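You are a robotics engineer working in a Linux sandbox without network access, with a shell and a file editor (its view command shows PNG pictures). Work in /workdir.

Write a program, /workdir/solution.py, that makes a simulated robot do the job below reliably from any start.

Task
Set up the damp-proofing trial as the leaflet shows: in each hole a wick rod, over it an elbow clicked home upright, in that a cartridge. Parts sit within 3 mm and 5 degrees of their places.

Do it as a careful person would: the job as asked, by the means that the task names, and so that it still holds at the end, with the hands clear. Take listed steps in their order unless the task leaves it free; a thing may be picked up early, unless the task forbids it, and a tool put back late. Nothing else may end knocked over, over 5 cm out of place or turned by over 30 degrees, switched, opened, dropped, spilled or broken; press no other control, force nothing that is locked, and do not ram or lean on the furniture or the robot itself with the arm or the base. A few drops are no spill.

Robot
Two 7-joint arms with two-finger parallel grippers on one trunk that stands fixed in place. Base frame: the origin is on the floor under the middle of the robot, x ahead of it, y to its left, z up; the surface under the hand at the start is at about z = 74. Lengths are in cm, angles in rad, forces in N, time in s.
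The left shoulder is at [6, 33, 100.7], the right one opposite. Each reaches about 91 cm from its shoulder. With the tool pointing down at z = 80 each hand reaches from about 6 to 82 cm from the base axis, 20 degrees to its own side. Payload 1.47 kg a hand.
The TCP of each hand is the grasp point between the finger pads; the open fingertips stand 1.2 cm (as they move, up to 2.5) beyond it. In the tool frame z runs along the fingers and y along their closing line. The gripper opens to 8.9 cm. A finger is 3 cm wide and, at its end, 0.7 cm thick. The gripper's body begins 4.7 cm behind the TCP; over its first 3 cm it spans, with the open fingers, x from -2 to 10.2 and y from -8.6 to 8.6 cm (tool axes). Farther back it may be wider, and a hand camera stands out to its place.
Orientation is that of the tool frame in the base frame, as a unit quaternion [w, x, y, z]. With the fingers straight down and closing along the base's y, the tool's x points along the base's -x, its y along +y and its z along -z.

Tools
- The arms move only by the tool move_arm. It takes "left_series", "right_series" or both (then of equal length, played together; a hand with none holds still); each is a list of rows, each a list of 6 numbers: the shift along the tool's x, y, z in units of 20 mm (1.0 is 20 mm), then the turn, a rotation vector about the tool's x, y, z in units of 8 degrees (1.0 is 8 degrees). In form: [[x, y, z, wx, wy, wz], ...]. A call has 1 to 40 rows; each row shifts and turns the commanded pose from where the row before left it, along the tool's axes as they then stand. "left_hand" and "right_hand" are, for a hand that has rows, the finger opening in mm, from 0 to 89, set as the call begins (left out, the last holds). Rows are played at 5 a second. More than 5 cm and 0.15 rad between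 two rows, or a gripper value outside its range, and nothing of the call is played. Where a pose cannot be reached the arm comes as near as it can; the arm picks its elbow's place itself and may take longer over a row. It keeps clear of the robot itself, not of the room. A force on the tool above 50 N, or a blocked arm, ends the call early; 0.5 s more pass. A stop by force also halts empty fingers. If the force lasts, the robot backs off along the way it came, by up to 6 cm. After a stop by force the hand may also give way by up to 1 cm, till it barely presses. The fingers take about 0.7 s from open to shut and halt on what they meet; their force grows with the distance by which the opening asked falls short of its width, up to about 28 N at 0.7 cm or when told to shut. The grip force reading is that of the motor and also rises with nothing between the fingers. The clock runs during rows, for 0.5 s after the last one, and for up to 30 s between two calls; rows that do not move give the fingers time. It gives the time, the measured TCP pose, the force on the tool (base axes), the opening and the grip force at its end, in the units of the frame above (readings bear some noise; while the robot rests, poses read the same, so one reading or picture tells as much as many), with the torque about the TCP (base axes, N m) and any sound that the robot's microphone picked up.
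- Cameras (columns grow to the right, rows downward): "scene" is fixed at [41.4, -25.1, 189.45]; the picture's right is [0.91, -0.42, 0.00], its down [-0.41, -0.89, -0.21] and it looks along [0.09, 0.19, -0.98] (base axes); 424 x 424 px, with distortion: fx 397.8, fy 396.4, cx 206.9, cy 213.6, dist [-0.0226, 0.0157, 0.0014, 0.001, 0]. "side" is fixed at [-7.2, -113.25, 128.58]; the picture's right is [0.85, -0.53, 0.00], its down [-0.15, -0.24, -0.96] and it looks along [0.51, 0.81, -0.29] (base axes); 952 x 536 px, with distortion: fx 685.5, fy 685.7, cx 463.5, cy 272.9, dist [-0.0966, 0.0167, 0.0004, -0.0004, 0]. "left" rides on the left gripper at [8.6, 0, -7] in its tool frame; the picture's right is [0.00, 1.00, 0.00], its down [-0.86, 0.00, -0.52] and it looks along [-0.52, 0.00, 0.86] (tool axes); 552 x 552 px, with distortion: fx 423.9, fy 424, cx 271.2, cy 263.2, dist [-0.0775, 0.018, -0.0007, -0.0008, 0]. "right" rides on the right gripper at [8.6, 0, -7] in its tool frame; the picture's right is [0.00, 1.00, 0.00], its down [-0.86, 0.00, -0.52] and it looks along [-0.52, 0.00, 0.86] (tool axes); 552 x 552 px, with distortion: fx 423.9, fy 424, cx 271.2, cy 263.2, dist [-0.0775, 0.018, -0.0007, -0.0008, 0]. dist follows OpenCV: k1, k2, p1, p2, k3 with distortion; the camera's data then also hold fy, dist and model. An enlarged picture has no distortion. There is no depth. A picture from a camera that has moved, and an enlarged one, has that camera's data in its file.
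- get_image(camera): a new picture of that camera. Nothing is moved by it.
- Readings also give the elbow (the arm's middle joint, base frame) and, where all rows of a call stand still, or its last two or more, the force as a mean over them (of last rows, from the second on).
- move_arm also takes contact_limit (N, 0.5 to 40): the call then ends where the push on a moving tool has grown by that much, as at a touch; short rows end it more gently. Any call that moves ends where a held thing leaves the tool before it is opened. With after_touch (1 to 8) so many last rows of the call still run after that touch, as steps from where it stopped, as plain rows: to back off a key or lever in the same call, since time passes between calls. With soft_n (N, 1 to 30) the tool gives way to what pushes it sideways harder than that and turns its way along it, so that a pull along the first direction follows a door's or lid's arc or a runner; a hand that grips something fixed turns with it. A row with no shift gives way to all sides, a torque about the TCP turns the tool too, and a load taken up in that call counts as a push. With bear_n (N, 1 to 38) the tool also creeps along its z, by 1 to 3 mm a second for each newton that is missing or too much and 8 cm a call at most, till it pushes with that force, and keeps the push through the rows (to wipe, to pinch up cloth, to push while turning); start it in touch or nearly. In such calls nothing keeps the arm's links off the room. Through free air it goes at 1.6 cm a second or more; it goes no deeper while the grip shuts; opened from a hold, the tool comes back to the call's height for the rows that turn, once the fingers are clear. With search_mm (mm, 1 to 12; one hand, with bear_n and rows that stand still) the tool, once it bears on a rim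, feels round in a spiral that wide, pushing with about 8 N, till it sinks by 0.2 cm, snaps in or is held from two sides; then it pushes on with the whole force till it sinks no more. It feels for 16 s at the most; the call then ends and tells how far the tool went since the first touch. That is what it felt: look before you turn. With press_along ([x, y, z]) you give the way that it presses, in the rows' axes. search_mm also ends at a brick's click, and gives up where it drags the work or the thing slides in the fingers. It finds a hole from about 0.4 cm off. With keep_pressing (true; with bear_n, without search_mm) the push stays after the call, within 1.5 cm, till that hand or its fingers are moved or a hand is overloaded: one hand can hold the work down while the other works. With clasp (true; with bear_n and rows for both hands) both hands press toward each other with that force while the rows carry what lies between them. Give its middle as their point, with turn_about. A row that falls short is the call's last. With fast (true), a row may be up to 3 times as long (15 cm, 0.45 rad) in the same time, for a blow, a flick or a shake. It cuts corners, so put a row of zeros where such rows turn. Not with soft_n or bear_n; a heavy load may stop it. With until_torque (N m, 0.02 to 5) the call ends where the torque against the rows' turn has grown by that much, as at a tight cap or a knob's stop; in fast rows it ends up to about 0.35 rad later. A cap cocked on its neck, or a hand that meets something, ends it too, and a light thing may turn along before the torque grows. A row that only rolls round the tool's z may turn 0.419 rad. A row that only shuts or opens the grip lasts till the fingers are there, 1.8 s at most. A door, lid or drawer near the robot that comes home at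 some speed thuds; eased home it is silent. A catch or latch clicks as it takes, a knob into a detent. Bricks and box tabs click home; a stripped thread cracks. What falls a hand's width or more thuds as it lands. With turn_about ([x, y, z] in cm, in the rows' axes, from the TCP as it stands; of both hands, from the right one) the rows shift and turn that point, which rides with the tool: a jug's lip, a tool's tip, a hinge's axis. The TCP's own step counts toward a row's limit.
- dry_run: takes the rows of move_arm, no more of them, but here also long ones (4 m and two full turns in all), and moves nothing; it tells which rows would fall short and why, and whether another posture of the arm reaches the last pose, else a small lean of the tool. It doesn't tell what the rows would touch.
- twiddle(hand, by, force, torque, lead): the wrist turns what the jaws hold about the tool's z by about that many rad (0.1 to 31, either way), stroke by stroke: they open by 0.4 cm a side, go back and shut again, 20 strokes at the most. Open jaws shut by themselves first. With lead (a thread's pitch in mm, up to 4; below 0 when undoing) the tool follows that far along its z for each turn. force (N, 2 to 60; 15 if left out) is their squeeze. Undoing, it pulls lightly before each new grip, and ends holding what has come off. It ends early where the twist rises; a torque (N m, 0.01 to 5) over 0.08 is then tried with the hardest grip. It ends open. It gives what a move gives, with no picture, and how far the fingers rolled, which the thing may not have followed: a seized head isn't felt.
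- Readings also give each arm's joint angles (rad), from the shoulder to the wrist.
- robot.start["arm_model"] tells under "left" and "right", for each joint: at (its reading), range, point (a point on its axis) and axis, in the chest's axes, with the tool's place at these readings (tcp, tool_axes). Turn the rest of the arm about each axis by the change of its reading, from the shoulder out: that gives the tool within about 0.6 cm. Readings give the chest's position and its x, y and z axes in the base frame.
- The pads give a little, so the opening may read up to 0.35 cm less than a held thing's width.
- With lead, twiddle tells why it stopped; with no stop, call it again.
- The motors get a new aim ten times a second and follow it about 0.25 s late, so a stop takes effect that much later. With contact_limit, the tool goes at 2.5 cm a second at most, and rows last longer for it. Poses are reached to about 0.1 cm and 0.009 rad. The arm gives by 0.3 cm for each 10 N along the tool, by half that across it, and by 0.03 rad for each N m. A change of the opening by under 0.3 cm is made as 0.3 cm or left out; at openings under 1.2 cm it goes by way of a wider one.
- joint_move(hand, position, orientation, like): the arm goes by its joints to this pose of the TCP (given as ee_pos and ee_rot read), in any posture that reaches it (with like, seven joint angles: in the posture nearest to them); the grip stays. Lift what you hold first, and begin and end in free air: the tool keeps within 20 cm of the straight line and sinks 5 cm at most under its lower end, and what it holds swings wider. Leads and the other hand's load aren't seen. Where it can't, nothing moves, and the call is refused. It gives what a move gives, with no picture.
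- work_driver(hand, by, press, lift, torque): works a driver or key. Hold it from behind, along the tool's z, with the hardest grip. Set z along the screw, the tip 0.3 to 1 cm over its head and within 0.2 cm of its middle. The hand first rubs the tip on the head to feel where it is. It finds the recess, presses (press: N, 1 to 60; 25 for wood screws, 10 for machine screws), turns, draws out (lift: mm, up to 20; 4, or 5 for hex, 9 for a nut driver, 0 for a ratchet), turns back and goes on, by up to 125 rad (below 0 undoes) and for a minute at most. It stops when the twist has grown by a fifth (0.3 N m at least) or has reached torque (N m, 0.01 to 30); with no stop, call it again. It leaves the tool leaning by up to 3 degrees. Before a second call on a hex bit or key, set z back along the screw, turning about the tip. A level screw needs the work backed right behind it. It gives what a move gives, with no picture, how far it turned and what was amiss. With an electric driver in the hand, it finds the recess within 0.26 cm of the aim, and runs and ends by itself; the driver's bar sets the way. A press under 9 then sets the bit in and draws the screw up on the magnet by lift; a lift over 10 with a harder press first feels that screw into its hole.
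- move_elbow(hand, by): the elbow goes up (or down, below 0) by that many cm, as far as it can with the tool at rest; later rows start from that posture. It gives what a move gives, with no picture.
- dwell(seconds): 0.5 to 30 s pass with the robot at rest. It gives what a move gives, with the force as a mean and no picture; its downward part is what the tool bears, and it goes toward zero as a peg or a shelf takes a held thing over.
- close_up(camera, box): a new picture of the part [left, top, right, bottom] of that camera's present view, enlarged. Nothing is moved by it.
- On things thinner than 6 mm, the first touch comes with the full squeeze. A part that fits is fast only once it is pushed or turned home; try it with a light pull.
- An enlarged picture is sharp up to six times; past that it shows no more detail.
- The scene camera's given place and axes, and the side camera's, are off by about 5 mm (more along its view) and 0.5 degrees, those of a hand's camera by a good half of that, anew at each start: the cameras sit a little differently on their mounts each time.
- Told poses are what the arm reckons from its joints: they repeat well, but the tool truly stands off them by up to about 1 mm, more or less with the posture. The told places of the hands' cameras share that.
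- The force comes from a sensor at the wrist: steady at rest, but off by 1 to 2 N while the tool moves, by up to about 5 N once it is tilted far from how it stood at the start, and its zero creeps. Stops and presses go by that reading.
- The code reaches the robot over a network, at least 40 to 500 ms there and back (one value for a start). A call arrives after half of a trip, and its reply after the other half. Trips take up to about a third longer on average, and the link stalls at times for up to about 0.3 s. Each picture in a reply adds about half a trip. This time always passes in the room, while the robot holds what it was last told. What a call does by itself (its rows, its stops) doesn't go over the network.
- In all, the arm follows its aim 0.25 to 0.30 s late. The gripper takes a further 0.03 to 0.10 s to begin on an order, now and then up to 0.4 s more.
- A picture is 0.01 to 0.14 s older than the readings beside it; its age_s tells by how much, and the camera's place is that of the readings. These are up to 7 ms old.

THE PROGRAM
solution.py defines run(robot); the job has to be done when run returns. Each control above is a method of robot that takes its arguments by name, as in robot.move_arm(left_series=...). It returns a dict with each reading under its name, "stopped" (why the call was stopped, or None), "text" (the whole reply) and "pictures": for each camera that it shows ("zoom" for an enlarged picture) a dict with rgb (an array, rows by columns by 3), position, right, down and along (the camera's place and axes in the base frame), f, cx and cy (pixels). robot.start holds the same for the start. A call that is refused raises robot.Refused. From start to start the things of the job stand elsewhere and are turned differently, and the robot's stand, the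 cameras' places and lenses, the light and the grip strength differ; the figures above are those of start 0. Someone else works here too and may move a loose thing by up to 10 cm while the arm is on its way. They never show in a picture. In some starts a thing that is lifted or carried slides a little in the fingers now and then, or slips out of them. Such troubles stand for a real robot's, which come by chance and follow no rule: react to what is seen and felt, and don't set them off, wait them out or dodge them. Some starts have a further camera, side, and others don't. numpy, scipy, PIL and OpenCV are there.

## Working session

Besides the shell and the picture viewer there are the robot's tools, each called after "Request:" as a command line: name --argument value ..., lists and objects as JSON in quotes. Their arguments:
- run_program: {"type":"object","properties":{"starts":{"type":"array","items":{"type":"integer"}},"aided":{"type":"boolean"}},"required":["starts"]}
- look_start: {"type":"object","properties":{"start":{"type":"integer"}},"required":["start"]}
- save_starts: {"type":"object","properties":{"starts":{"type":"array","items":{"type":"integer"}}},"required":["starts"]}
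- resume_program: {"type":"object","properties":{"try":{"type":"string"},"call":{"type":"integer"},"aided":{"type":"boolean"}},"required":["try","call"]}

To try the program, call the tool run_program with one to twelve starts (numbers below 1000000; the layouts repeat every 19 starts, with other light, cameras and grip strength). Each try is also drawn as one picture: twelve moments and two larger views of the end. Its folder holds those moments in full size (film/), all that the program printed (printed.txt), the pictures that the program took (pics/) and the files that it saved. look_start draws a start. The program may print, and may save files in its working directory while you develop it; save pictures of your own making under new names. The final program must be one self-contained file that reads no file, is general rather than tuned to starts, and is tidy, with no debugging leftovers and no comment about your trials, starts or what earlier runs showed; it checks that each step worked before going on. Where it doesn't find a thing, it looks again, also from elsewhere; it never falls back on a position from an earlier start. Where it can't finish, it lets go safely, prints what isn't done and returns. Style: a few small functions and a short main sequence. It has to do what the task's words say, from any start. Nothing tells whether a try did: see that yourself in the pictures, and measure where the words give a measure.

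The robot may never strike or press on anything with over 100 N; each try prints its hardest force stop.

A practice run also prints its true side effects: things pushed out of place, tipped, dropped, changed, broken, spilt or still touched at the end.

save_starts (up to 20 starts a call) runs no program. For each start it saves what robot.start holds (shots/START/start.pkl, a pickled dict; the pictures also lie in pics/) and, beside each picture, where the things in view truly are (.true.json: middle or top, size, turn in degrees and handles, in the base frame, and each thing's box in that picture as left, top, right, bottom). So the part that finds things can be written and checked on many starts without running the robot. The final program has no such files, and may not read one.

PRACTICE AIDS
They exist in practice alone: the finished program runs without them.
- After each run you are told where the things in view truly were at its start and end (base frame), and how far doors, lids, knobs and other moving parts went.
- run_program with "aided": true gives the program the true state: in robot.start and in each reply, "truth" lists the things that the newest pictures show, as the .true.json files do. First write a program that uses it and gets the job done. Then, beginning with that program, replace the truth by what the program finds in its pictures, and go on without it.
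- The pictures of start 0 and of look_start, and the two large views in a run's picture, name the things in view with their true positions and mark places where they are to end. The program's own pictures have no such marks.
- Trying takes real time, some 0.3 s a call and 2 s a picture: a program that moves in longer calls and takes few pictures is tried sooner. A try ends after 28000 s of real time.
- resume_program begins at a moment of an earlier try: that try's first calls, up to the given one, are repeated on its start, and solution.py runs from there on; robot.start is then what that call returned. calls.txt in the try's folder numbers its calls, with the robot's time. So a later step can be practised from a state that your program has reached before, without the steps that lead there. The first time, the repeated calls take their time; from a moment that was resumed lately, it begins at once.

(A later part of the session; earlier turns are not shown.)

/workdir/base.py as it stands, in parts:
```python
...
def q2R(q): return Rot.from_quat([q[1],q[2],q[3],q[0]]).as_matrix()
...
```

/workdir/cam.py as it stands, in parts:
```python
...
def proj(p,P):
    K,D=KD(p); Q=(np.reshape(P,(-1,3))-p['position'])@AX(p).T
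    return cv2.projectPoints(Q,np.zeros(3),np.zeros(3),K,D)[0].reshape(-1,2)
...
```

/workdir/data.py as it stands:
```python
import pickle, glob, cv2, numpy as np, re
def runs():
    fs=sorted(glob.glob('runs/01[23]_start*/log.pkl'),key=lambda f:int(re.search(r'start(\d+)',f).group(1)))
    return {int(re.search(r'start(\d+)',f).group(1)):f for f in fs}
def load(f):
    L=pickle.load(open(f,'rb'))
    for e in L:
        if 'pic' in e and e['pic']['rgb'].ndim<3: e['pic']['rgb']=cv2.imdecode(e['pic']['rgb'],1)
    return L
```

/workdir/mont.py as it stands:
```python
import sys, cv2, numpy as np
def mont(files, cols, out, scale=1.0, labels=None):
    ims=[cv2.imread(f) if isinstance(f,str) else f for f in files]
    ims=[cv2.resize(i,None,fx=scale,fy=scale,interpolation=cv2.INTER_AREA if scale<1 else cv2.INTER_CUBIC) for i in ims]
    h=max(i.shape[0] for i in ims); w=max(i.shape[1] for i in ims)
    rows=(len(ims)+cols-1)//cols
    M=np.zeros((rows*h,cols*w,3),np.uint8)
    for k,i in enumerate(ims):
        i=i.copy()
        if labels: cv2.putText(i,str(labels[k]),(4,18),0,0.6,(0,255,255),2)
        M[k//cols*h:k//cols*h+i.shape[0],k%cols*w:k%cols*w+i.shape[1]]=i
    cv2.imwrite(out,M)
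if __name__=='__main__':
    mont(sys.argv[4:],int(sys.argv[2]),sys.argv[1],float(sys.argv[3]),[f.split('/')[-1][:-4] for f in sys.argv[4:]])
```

View /workdir/v/a.png

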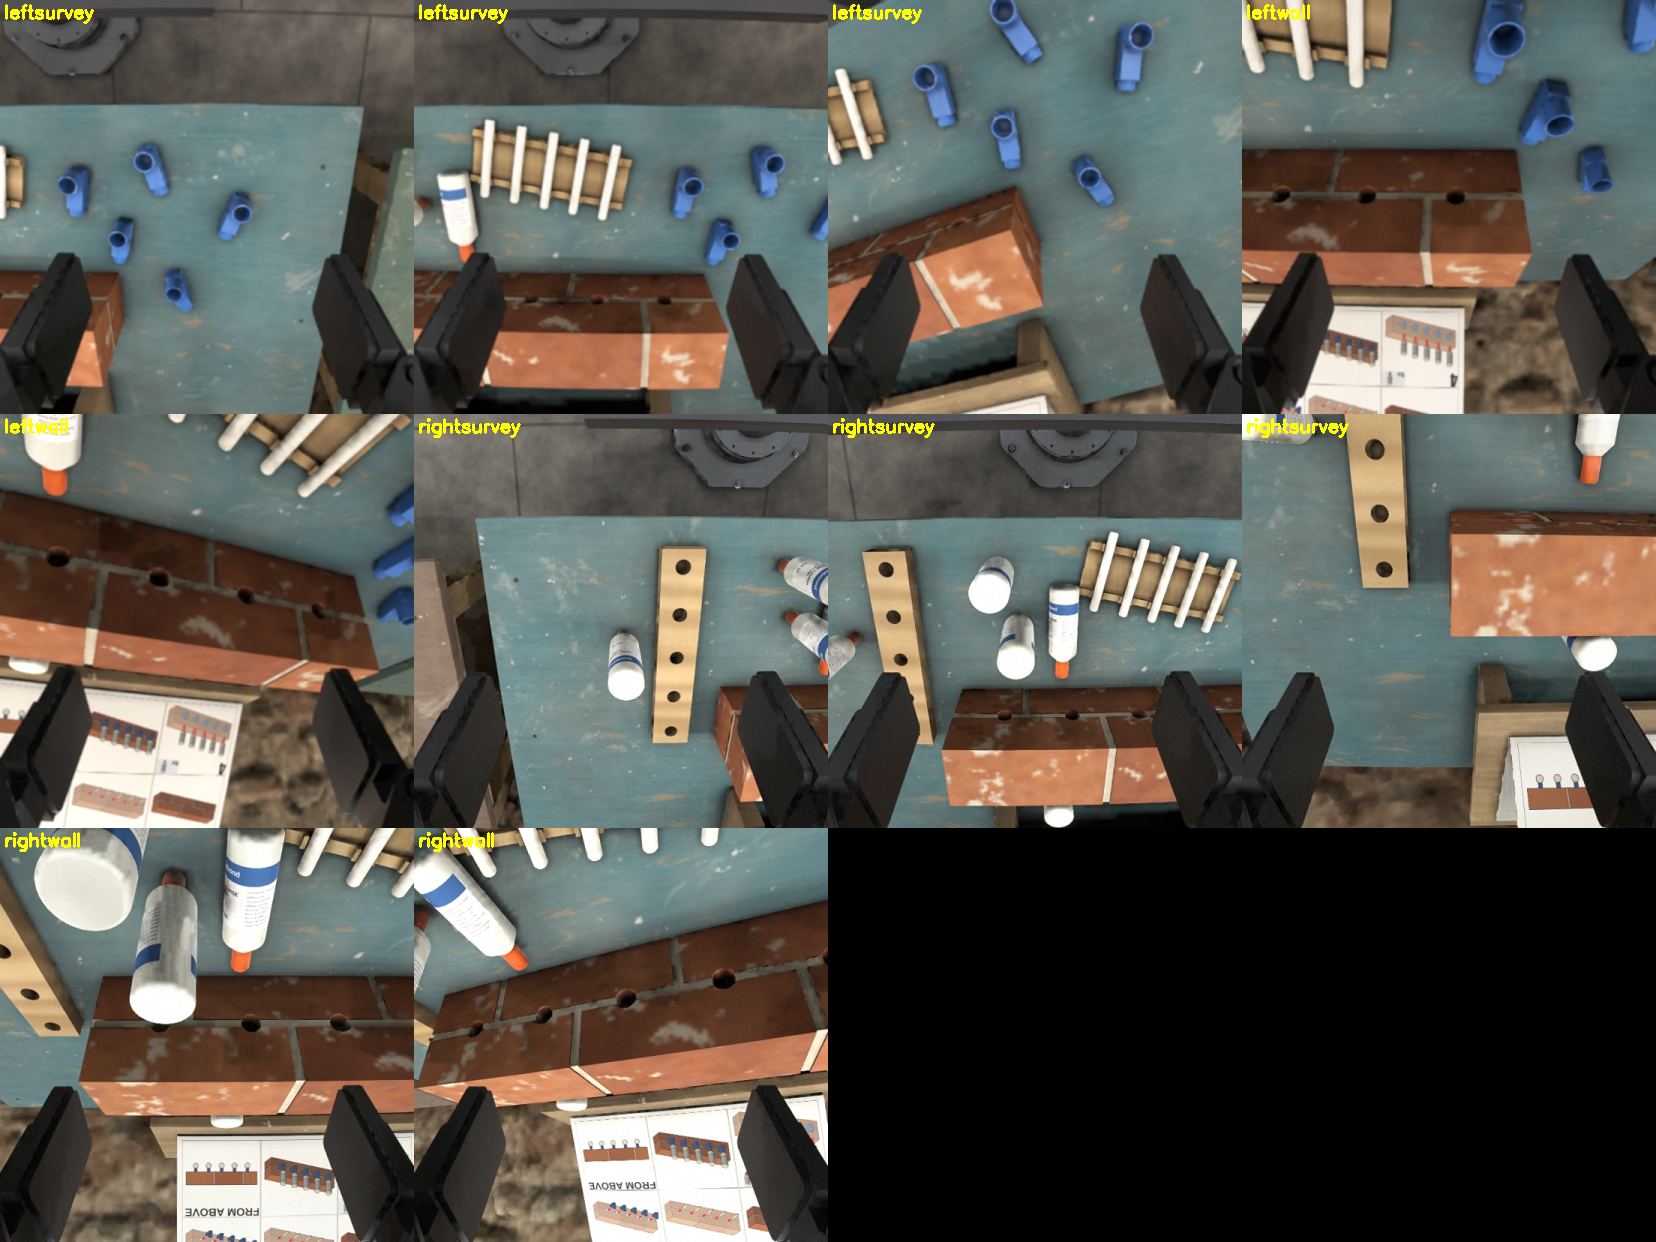

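```bash
cd /workdir && cat > t1.py <<'EOF'
import data, mont, cv2, numpy as np, cam
from base import q2R
R=data.runs(); ims=[]
def tip(g): return 1.2+np.sqrt(5.5**2-(3.5465-(8.9-g)/2)**2)-4.204
for s,k in ((21,5),(25,0),(30,5),(33,0)):
    e=data.load(R[s])[k]; p=e['pic']; Rm=q2R(e['rot']); t=np.array(e['pos']); g=e['gap']
    im=(255*(p['rgb'][:,:,::-1]/255.)**0.5).astype(np.uint8)
    im=cv2.resize(im,None,fx=3,fy=3,interpolation=cv2.INTER_CUBIC)
    for sg in (-1,1):
        for x in (-1.5,1.5):
            for y in (0,0.7):
                for z in (0,2,4):
                    uv=cam.proj(p,Rm@[x,sg*(g/2+y),tip(g)-z]+t)[0]
                    cv2.circle(im,tuple(((uv+.5)*3-.5).round().astype(int)),3,(0,0,255) if y==0 else (0,255,255),-1)
    ims.append(np.hstack([im[900:,:450],im[900:,-480:]]))
    print(g)
mont.mont(ims,2,'v/a.png',0.8)
import pickle
d=pickle.load(open('shots/0/start.pkl','rb')); print(d['arm_model']['left']['range'],d['arm_model']['right']['range'])
EOF
python3 t1.py
```

```text
8.88
8.88
8.87
8.89
[[-3.05433, 3.05433], [-2.02458, 2.05949], [-3.05433, 3.05433], [-0.05236, 3.15905], [-3.05433, 3.05433], [-1.65806, 3.10669], [-3.05433, 3.05433]] [[-3.05433, 3.05433], [-2.02458, 2.05949], [-3.05433, 3.05433], [-0.05236, 3.15905], [-3.05433, 3.05433], [-1.65806, 3.10669], [-3.05433, 3.05433]]
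```

View /workdir/v/a.png

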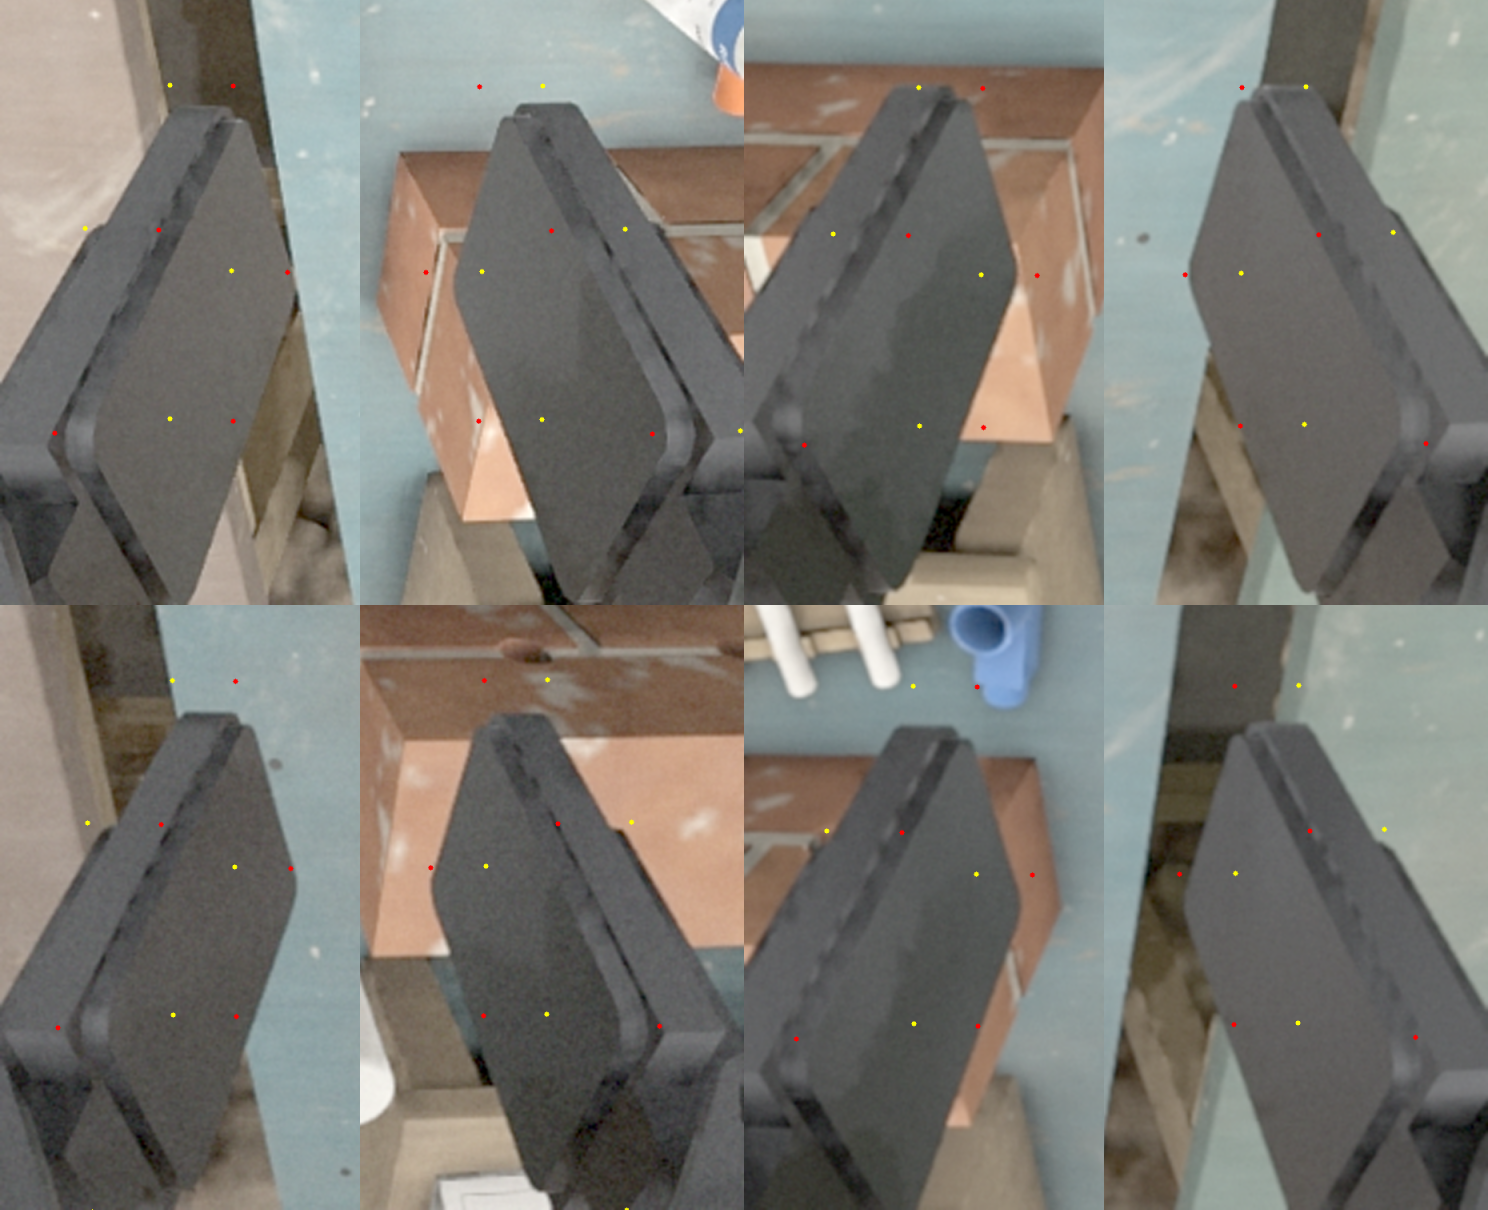

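```bash
cd /workdir && cat > t2.py <<'EOF'
import data, mont, cv2, numpy as np, cam
R=data.runs()
ims=[];lab=[]
for s,f in R.items():
    L=data.load(f)
    for k in (1,6):
        ims.append(L[k]['pic']['rgb'][:,:,::-1]); lab.append(f'{s} {k}')
mont.mont(ims,7,'v/a.png',0.5,lab)
# log-chroma scatter
W=700; P=np.zeros((W,2*W,3),np.uint8)
for im in ims:
    b=cv2.GaussianBlur(im,(0,0),1.0).astype(np.float32)+8
    g=cv2.morphologyEx(b,cv2.MORPH_GRADIENT,np.ones((3,3))).max(2)
    m=(g<12); x=b[m]; x=x[np.random.permutation(len(x))[:20000]]
    u=np.log(x[:,2]/x[:,1]); v=np.log(x[:,0]/x[:,1]); l=np.log(x[:,1])
    iu=np.clip((u+1)/2.2*W,0,W-1).astype(int); iv=np.clip((1.1-v)/2.2*W,0,W-1).astype(int); il=np.clip((5.7-l)/3*W,0,W-1).astype(int)
    P[iv,iu]=np.clip(x,0,255); P[il,iu+W]=np.clip(x,0,255)
for t in np.arange(-1,1.21,.2):
    i=int((t+1)/2.2*W); cv2.putText(P,f'{t:.1f}',(i,W-5),0,.35,(255,255,255)); cv2.putText(P,f'{t:.1f}',(0,int((1.1-t)/2.2*W)),0,.35,(255,255,255)); cv2.putText(P,f'{t:.1f}',(i+W,W-5),0,.35,(255,255,255))
cv2.imwrite('v/b.png',P)
EOF
python3 t2.py
```

```text
(no output)
```

View /workdir/v/a.png

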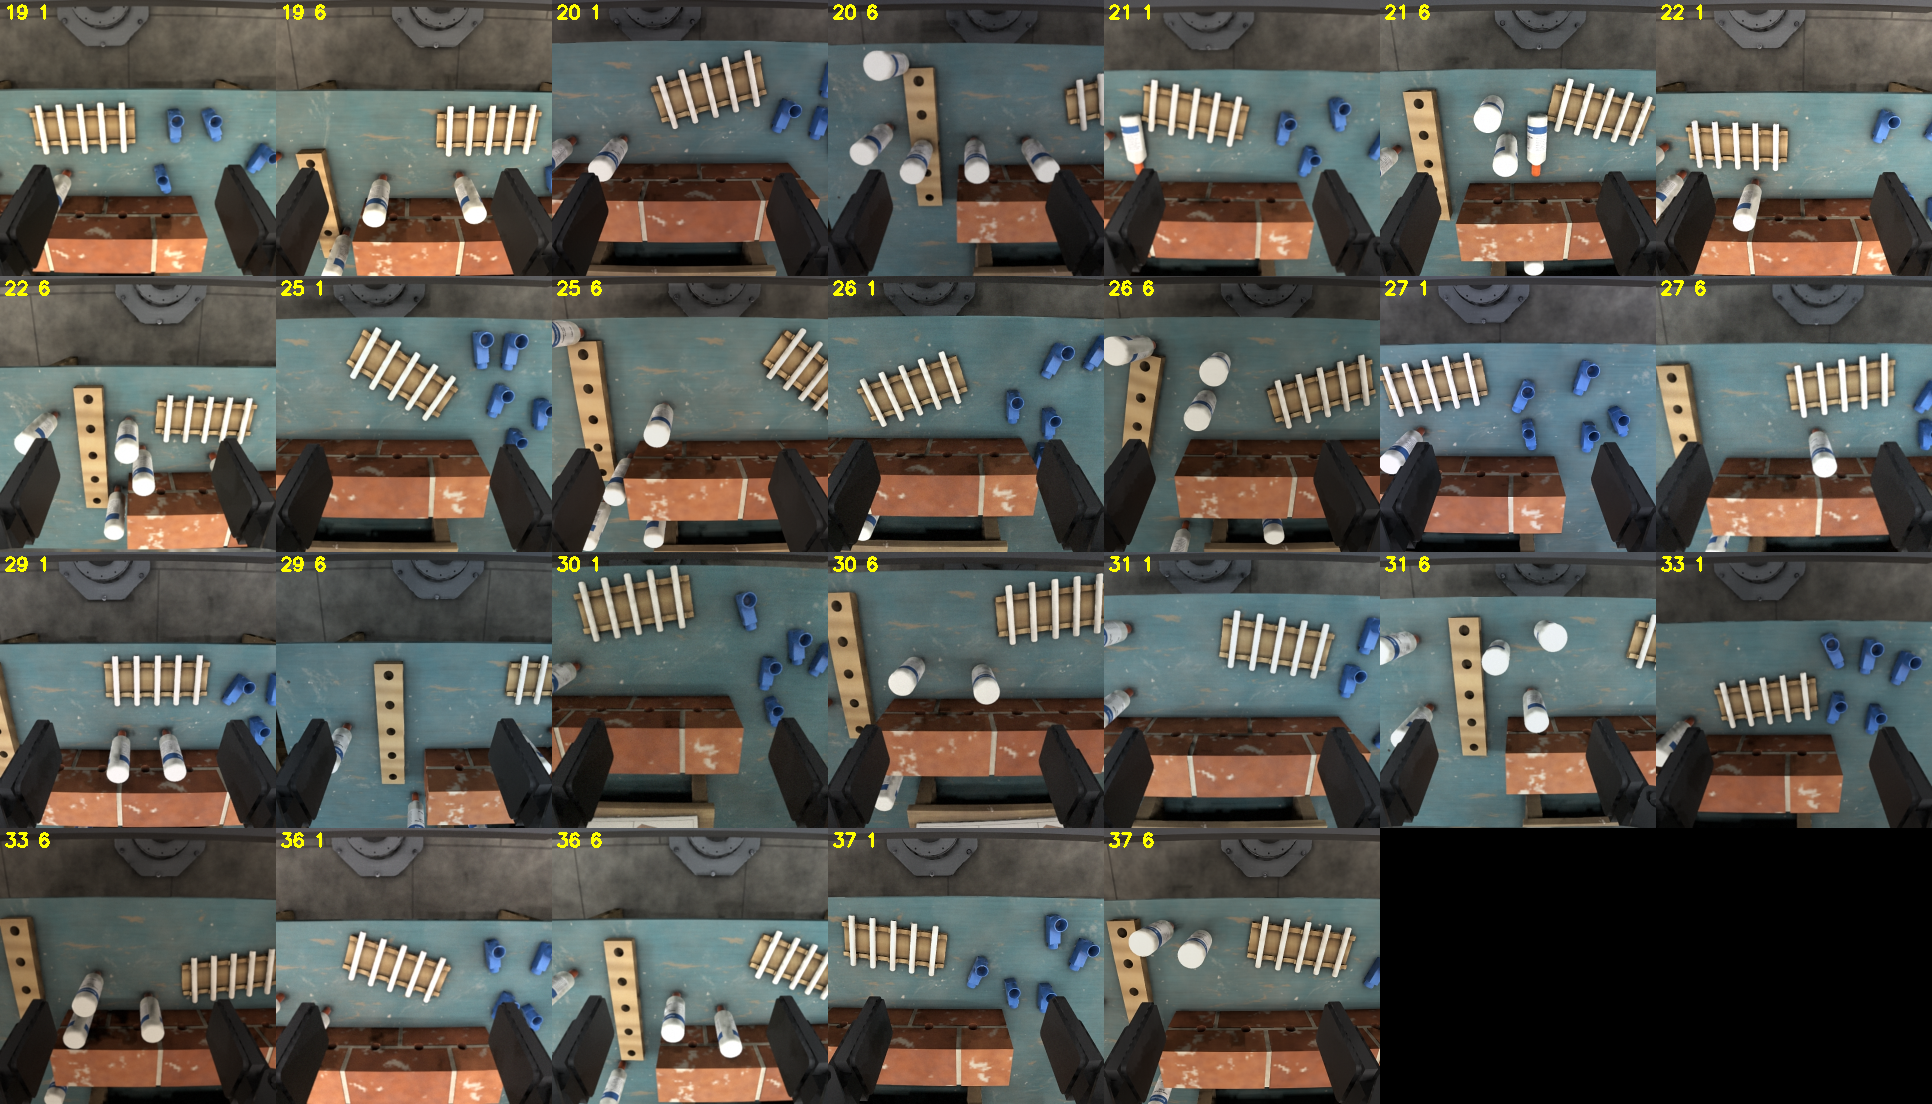

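View /workdir/v/b.png

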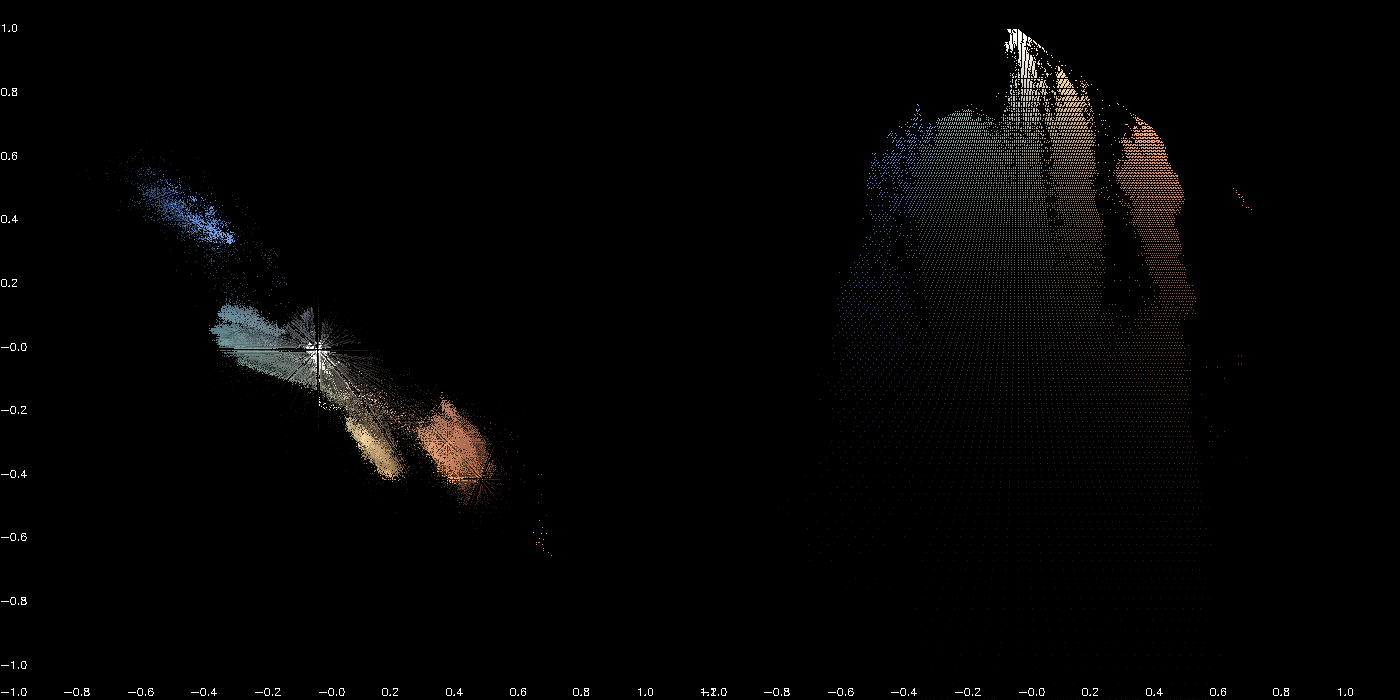

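```bash
cd /workdir && for d in runs/00[2-9]_start0 runs/01[01]_start0; do echo $d $(ls $d/pics | grep png | tr '\n' ' '); done
```

```text
runs/002_start0 000_left.png 000_right.png 000_scene.png 000_side.png 001_zoom.png 005_left.png 006_zoom.png 008_left.png 009_zoom.png 012_left.png 013_zoom.png
runs/003_start0 000_left.png 000_right.png 000_scene.png 000_side.png 004_left.png 005_zoom.png 006_zoom.png 007_zoom.png 008_zoom.png 009_zoom.png 013_left.png 014_zoom.png 017_left.png 019_zoom.png 023_left.png 024_zoom.png 029_right.png 030_zoom.png 031_zoom.png
runs/004_start0 000_left.png 000_right.png 000_scene.png 000_side.png 010_left.png 011_zoom.png 014_left.png 017_left.png 020_left.png 021_zoom.png 024_left.png 028_left.png 029_zoom.png
runs/005_start0 000_left.png 000_right.png 000_scene.png 000_side.png 007_left.png 009_left.png 020_left.png 024_left.png 025_zoom.png
runs/006_start0 026_zoom.png 029_left.png 034_left.png 038_left.png 053_left.png 060_left.png 061_zoom.png
runs/007_start0 065_left.png
runs/008_start0 067_left.png 070_left.png 073_left.png 076_left.png 079_left.png 096_left.png 097_zoom.png
runs/009_start0 000_left.png 000_right.png 000_scene.png 000_side.png 005_right.png 007_right.png 010_right.png
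runs/010_start0 099_zoom.png
runs/011_start0 062_left.png 069_left.png
```

```bash
cd /workdir && python3 mont.py v/a.png 4 0.8 runs/009_start0/pics/005_right.png runs/009_start0/pics/007_right.png runs/009_start0/pics/010_right.png runs/005_start0/pics/009_left.png runs/005_start0/pics/020_left.png runs/006_start0/pics/034_left.png runs/006_start0/pics/038_left.png runs/011_start0/pics/069_left.png runs/008_start0/pics/070_left.png runs/008_start0/pics/076_left.png runs/008_start0/pics/079_left.png runs/008_start0/pics/096_left.png
```

```text
(no output)
```

View /workdir/v/a.png

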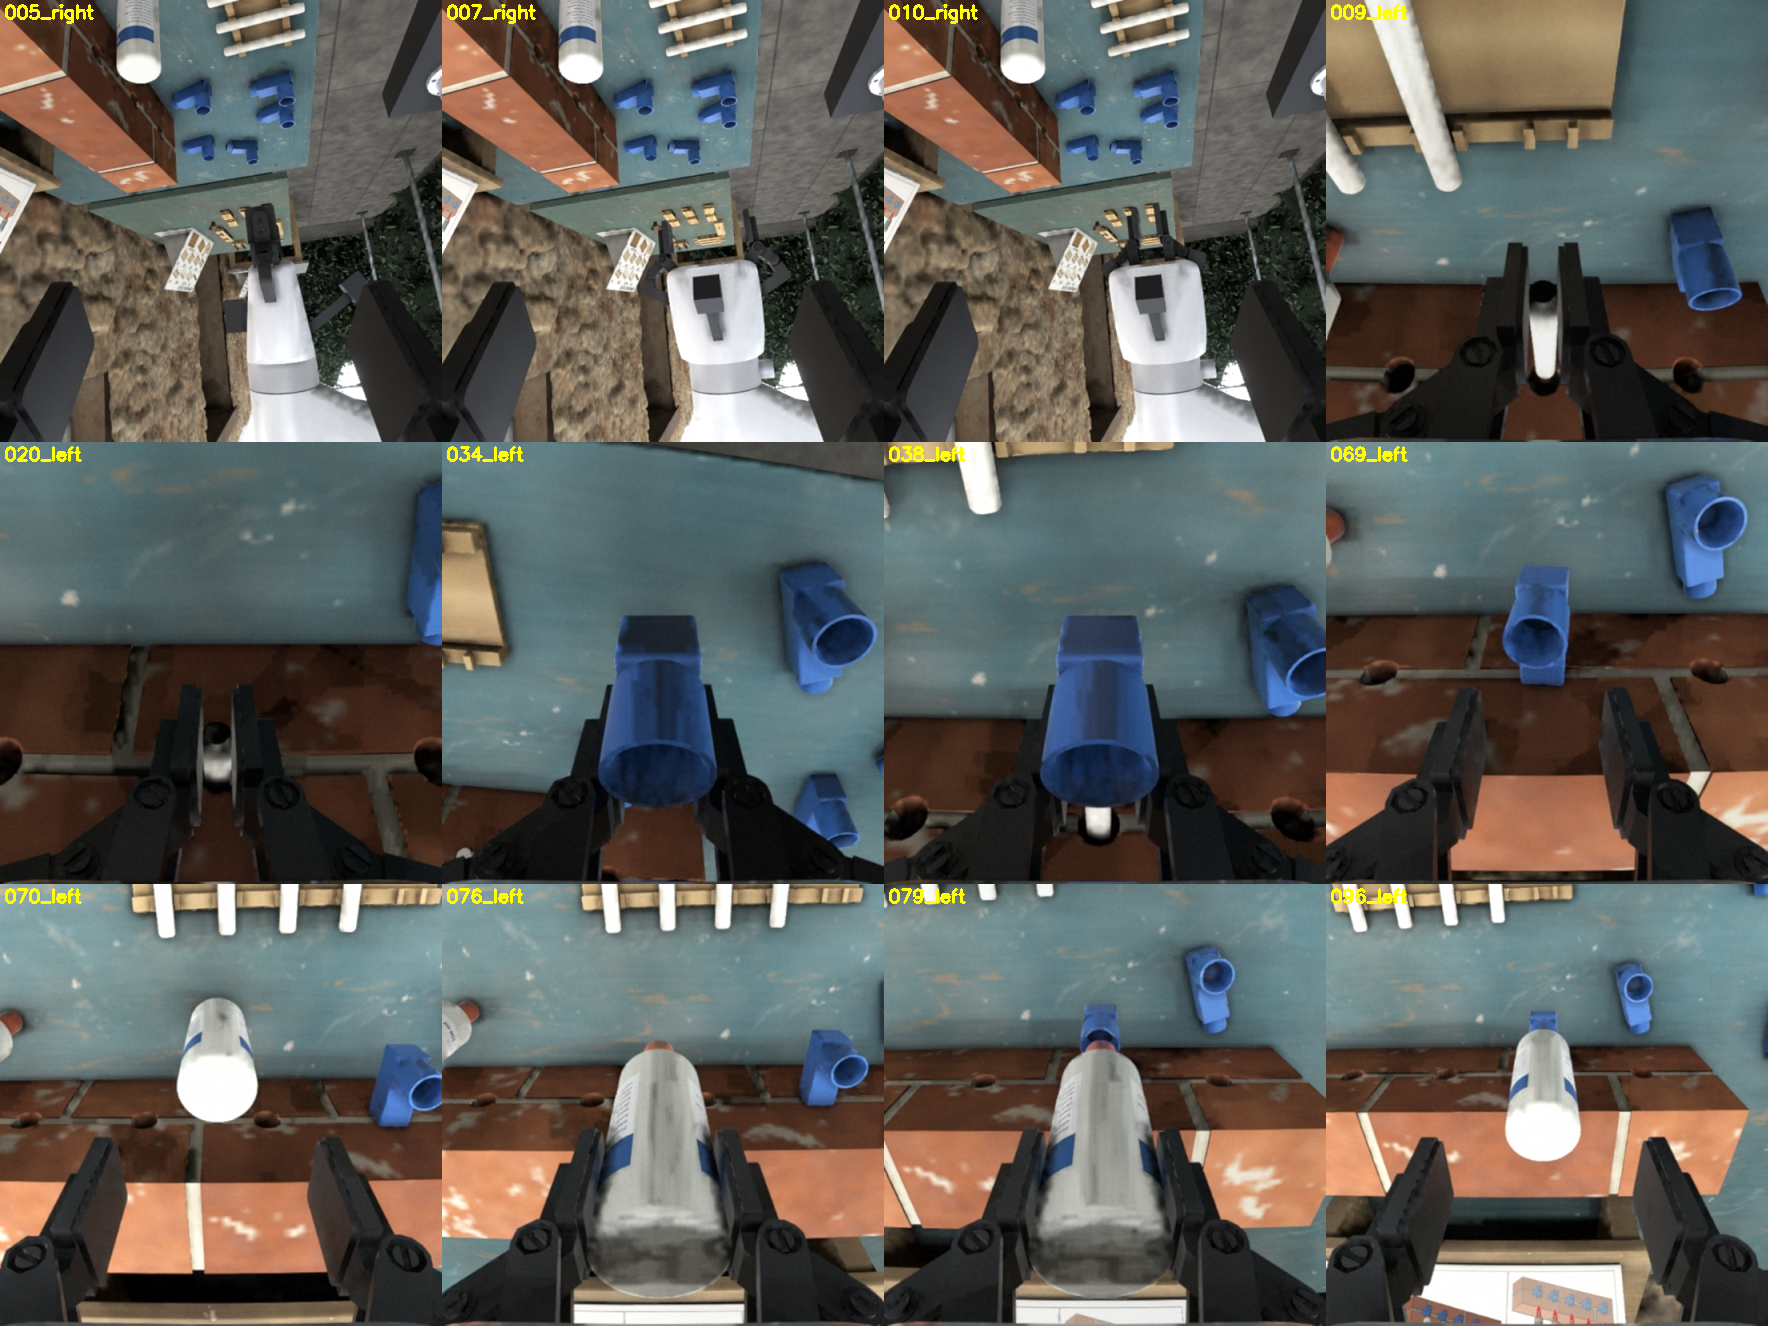

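```bash
cd /workdir && cat runs/009_start0/calls.txt | cut -c1-200; cat runs/009_start0/printed.txt | cut -c1-200 | head -20; python3 -c "
import cv2,numpy as np,mont
ims=[]
for n in ('005','007','010'):
    im=cv2.imread(f'runs/009_start0/pics/{n}_right.png')[240:480,230:470]
    ims.append((255*(im/255.)**.55).astype(np.uint8))
mont.mont(ims,3,'v/a.png',2.6)"
```

```text
1 1.3 s move_arm
2 4.3 s move_arm
3 7.4 s move_arm
4 7.6 s get_image
5 11.0 s move_arm
6 11.2 s get_image
7 13.5 s move_arm
8 13.7 s get_image
9 17.5 s move_arm
10 20.8 s move_arm
11 21.0 s dry_run
12 21.2 s dry_run
13 21.4 s dry_run
14 24.3 s move_arm
15 27.4 s move_arm
16 29.9 s move_arm
17 31.5 s move_arm
[ 45.03  13.96 101.98] e [ 0.03 -0.04 -0.02] a [0.1 0.1 0. ] F [0.2, 0.0, 0.0] T [0.0, 0.01, -0.01] gap 8.88 0.1 t 1.3 []
[ 44.87 -24.99 112.08] e [-0.13  0.01  0.08] a [-0.   0.1  0. ] F [0.1, -0.2, -0.1] T [0.03, 0.02, 0.0] gap 8.88 0.1 t 4.3 []
[ 44.9  -15.7  112.06] e [-0.1  -3.7   0.06] a [-16.2   6.7 -11.8] F [-2.1, -0.7, 2.5] T [-0.18, -0.2, -0.19] gap 8.88 0.1 t 7.4 ['right hand out of reach, approached as far as the arm can: row 8 (row
[ 44.94  13.92 102.03] e [-0.06 -0.08  0.03] a [ 0.   0.  -0.2] F [0.0, 0.2, -0.1] T [-0.03, 0.01, 0.0] gap 8.88 0.0 t 11.0 []
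[ 44.97  13.98 102.04] e [-0.03 -0.02  0.04] a [ 0.   0.  -0.2] F [0.0, 0.1, -0.2] T [-0.02, 0.0, 0.0] gap 2.0 0.1 t 13.5 []
[ 30.96 -35.16 119.56] e [-4.04 -0.16  7.56] a [-16.    6.9 -11.8] F [1.1, 0.7, -0.7] T [-0.13, 0.18, -0.04] gap 8.88 0.1 t 17.5 []
[ 44.98  29.99 102.  ] e [-0.02 -0.01  0.  ] a [-0.1  0.  -0.2] F [-0.1, -0.1, 0.1] T [0.02, 0.0, 0.0] gap 1.96 0.0 t 20.8 []
left hand would fall short: row 1 (row 1: joint 7 at its end (1 is at the shoulder); short by 9.8 cm and 0.14 rad; another posture of the arm reaches the last pose)
left hand would fall short: row 2 (row 2: joint 2, 7 at its end (1 is at the shoulder); short by 14.3 cm and 0.419 rad; another posture of the arm reaches the last pose)
left hand would fall short: row 2 (row 2: joint 2, 7 at its end (1 is at the shoulder); short by 11.3 cm and 0.663 rad; another posture of the arm reaches the last pose)
[45.68 53.76 93.05] e [-0.32 -8.24  3.05] a [0.  0.1 7.4] F [-0.1, 0.1, 0.0] T [-0.01, -0.02, -0.01] gap 1.96 0.1 t 24.3 ['left hand out of reach, approached as far as the arm can: row 10 (row 10: joi
[1.616, -1.829, -0.944, 2.049, -1.525, 2.241, -3.061] [11.6, 61.91, 96.19]
[ 48.85  21.91 105.11] e [ 3.85 -8.09  3.11] a [ 0.1 -0.1  7.5] F [-0.2, 0.2, -0.4] T [-0.02, -0.01, -0.01] gap 1.96 0.1 t 27.4 []
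[2.248, -1.309, -0.977, 1.824, -1.124, 2.046, -1.89] [26.69, 51.69, 111.11]
[ 31.96  34.88 118.08] e [  1.96 -10.12   3.08] a [-0.2 -0.1  7.7] F [0.0, 0.3, 0.0] T [-0.03, 0.0, 0.0] gap 1.96 0.1 t 29.9 []
[1.88, -1.269, -0.492, 1.852, -0.717, 2.379, -1.85] [16.39, 57.59, 113.79]
[ 24.68 -42.72 125.64] e [-5.32  2.28 10.64] a [-15.9   6.8 -11.6] F [1.5, 0.9, -0.7] T [-0.16, 0.24, -0.05] gap 8.88 0.0 t 31.5 []
[1.883, -1.037, -0.407, 1.506, -0.583, 2.834, -1.766] [15.0, -54.01, 119.79]
```

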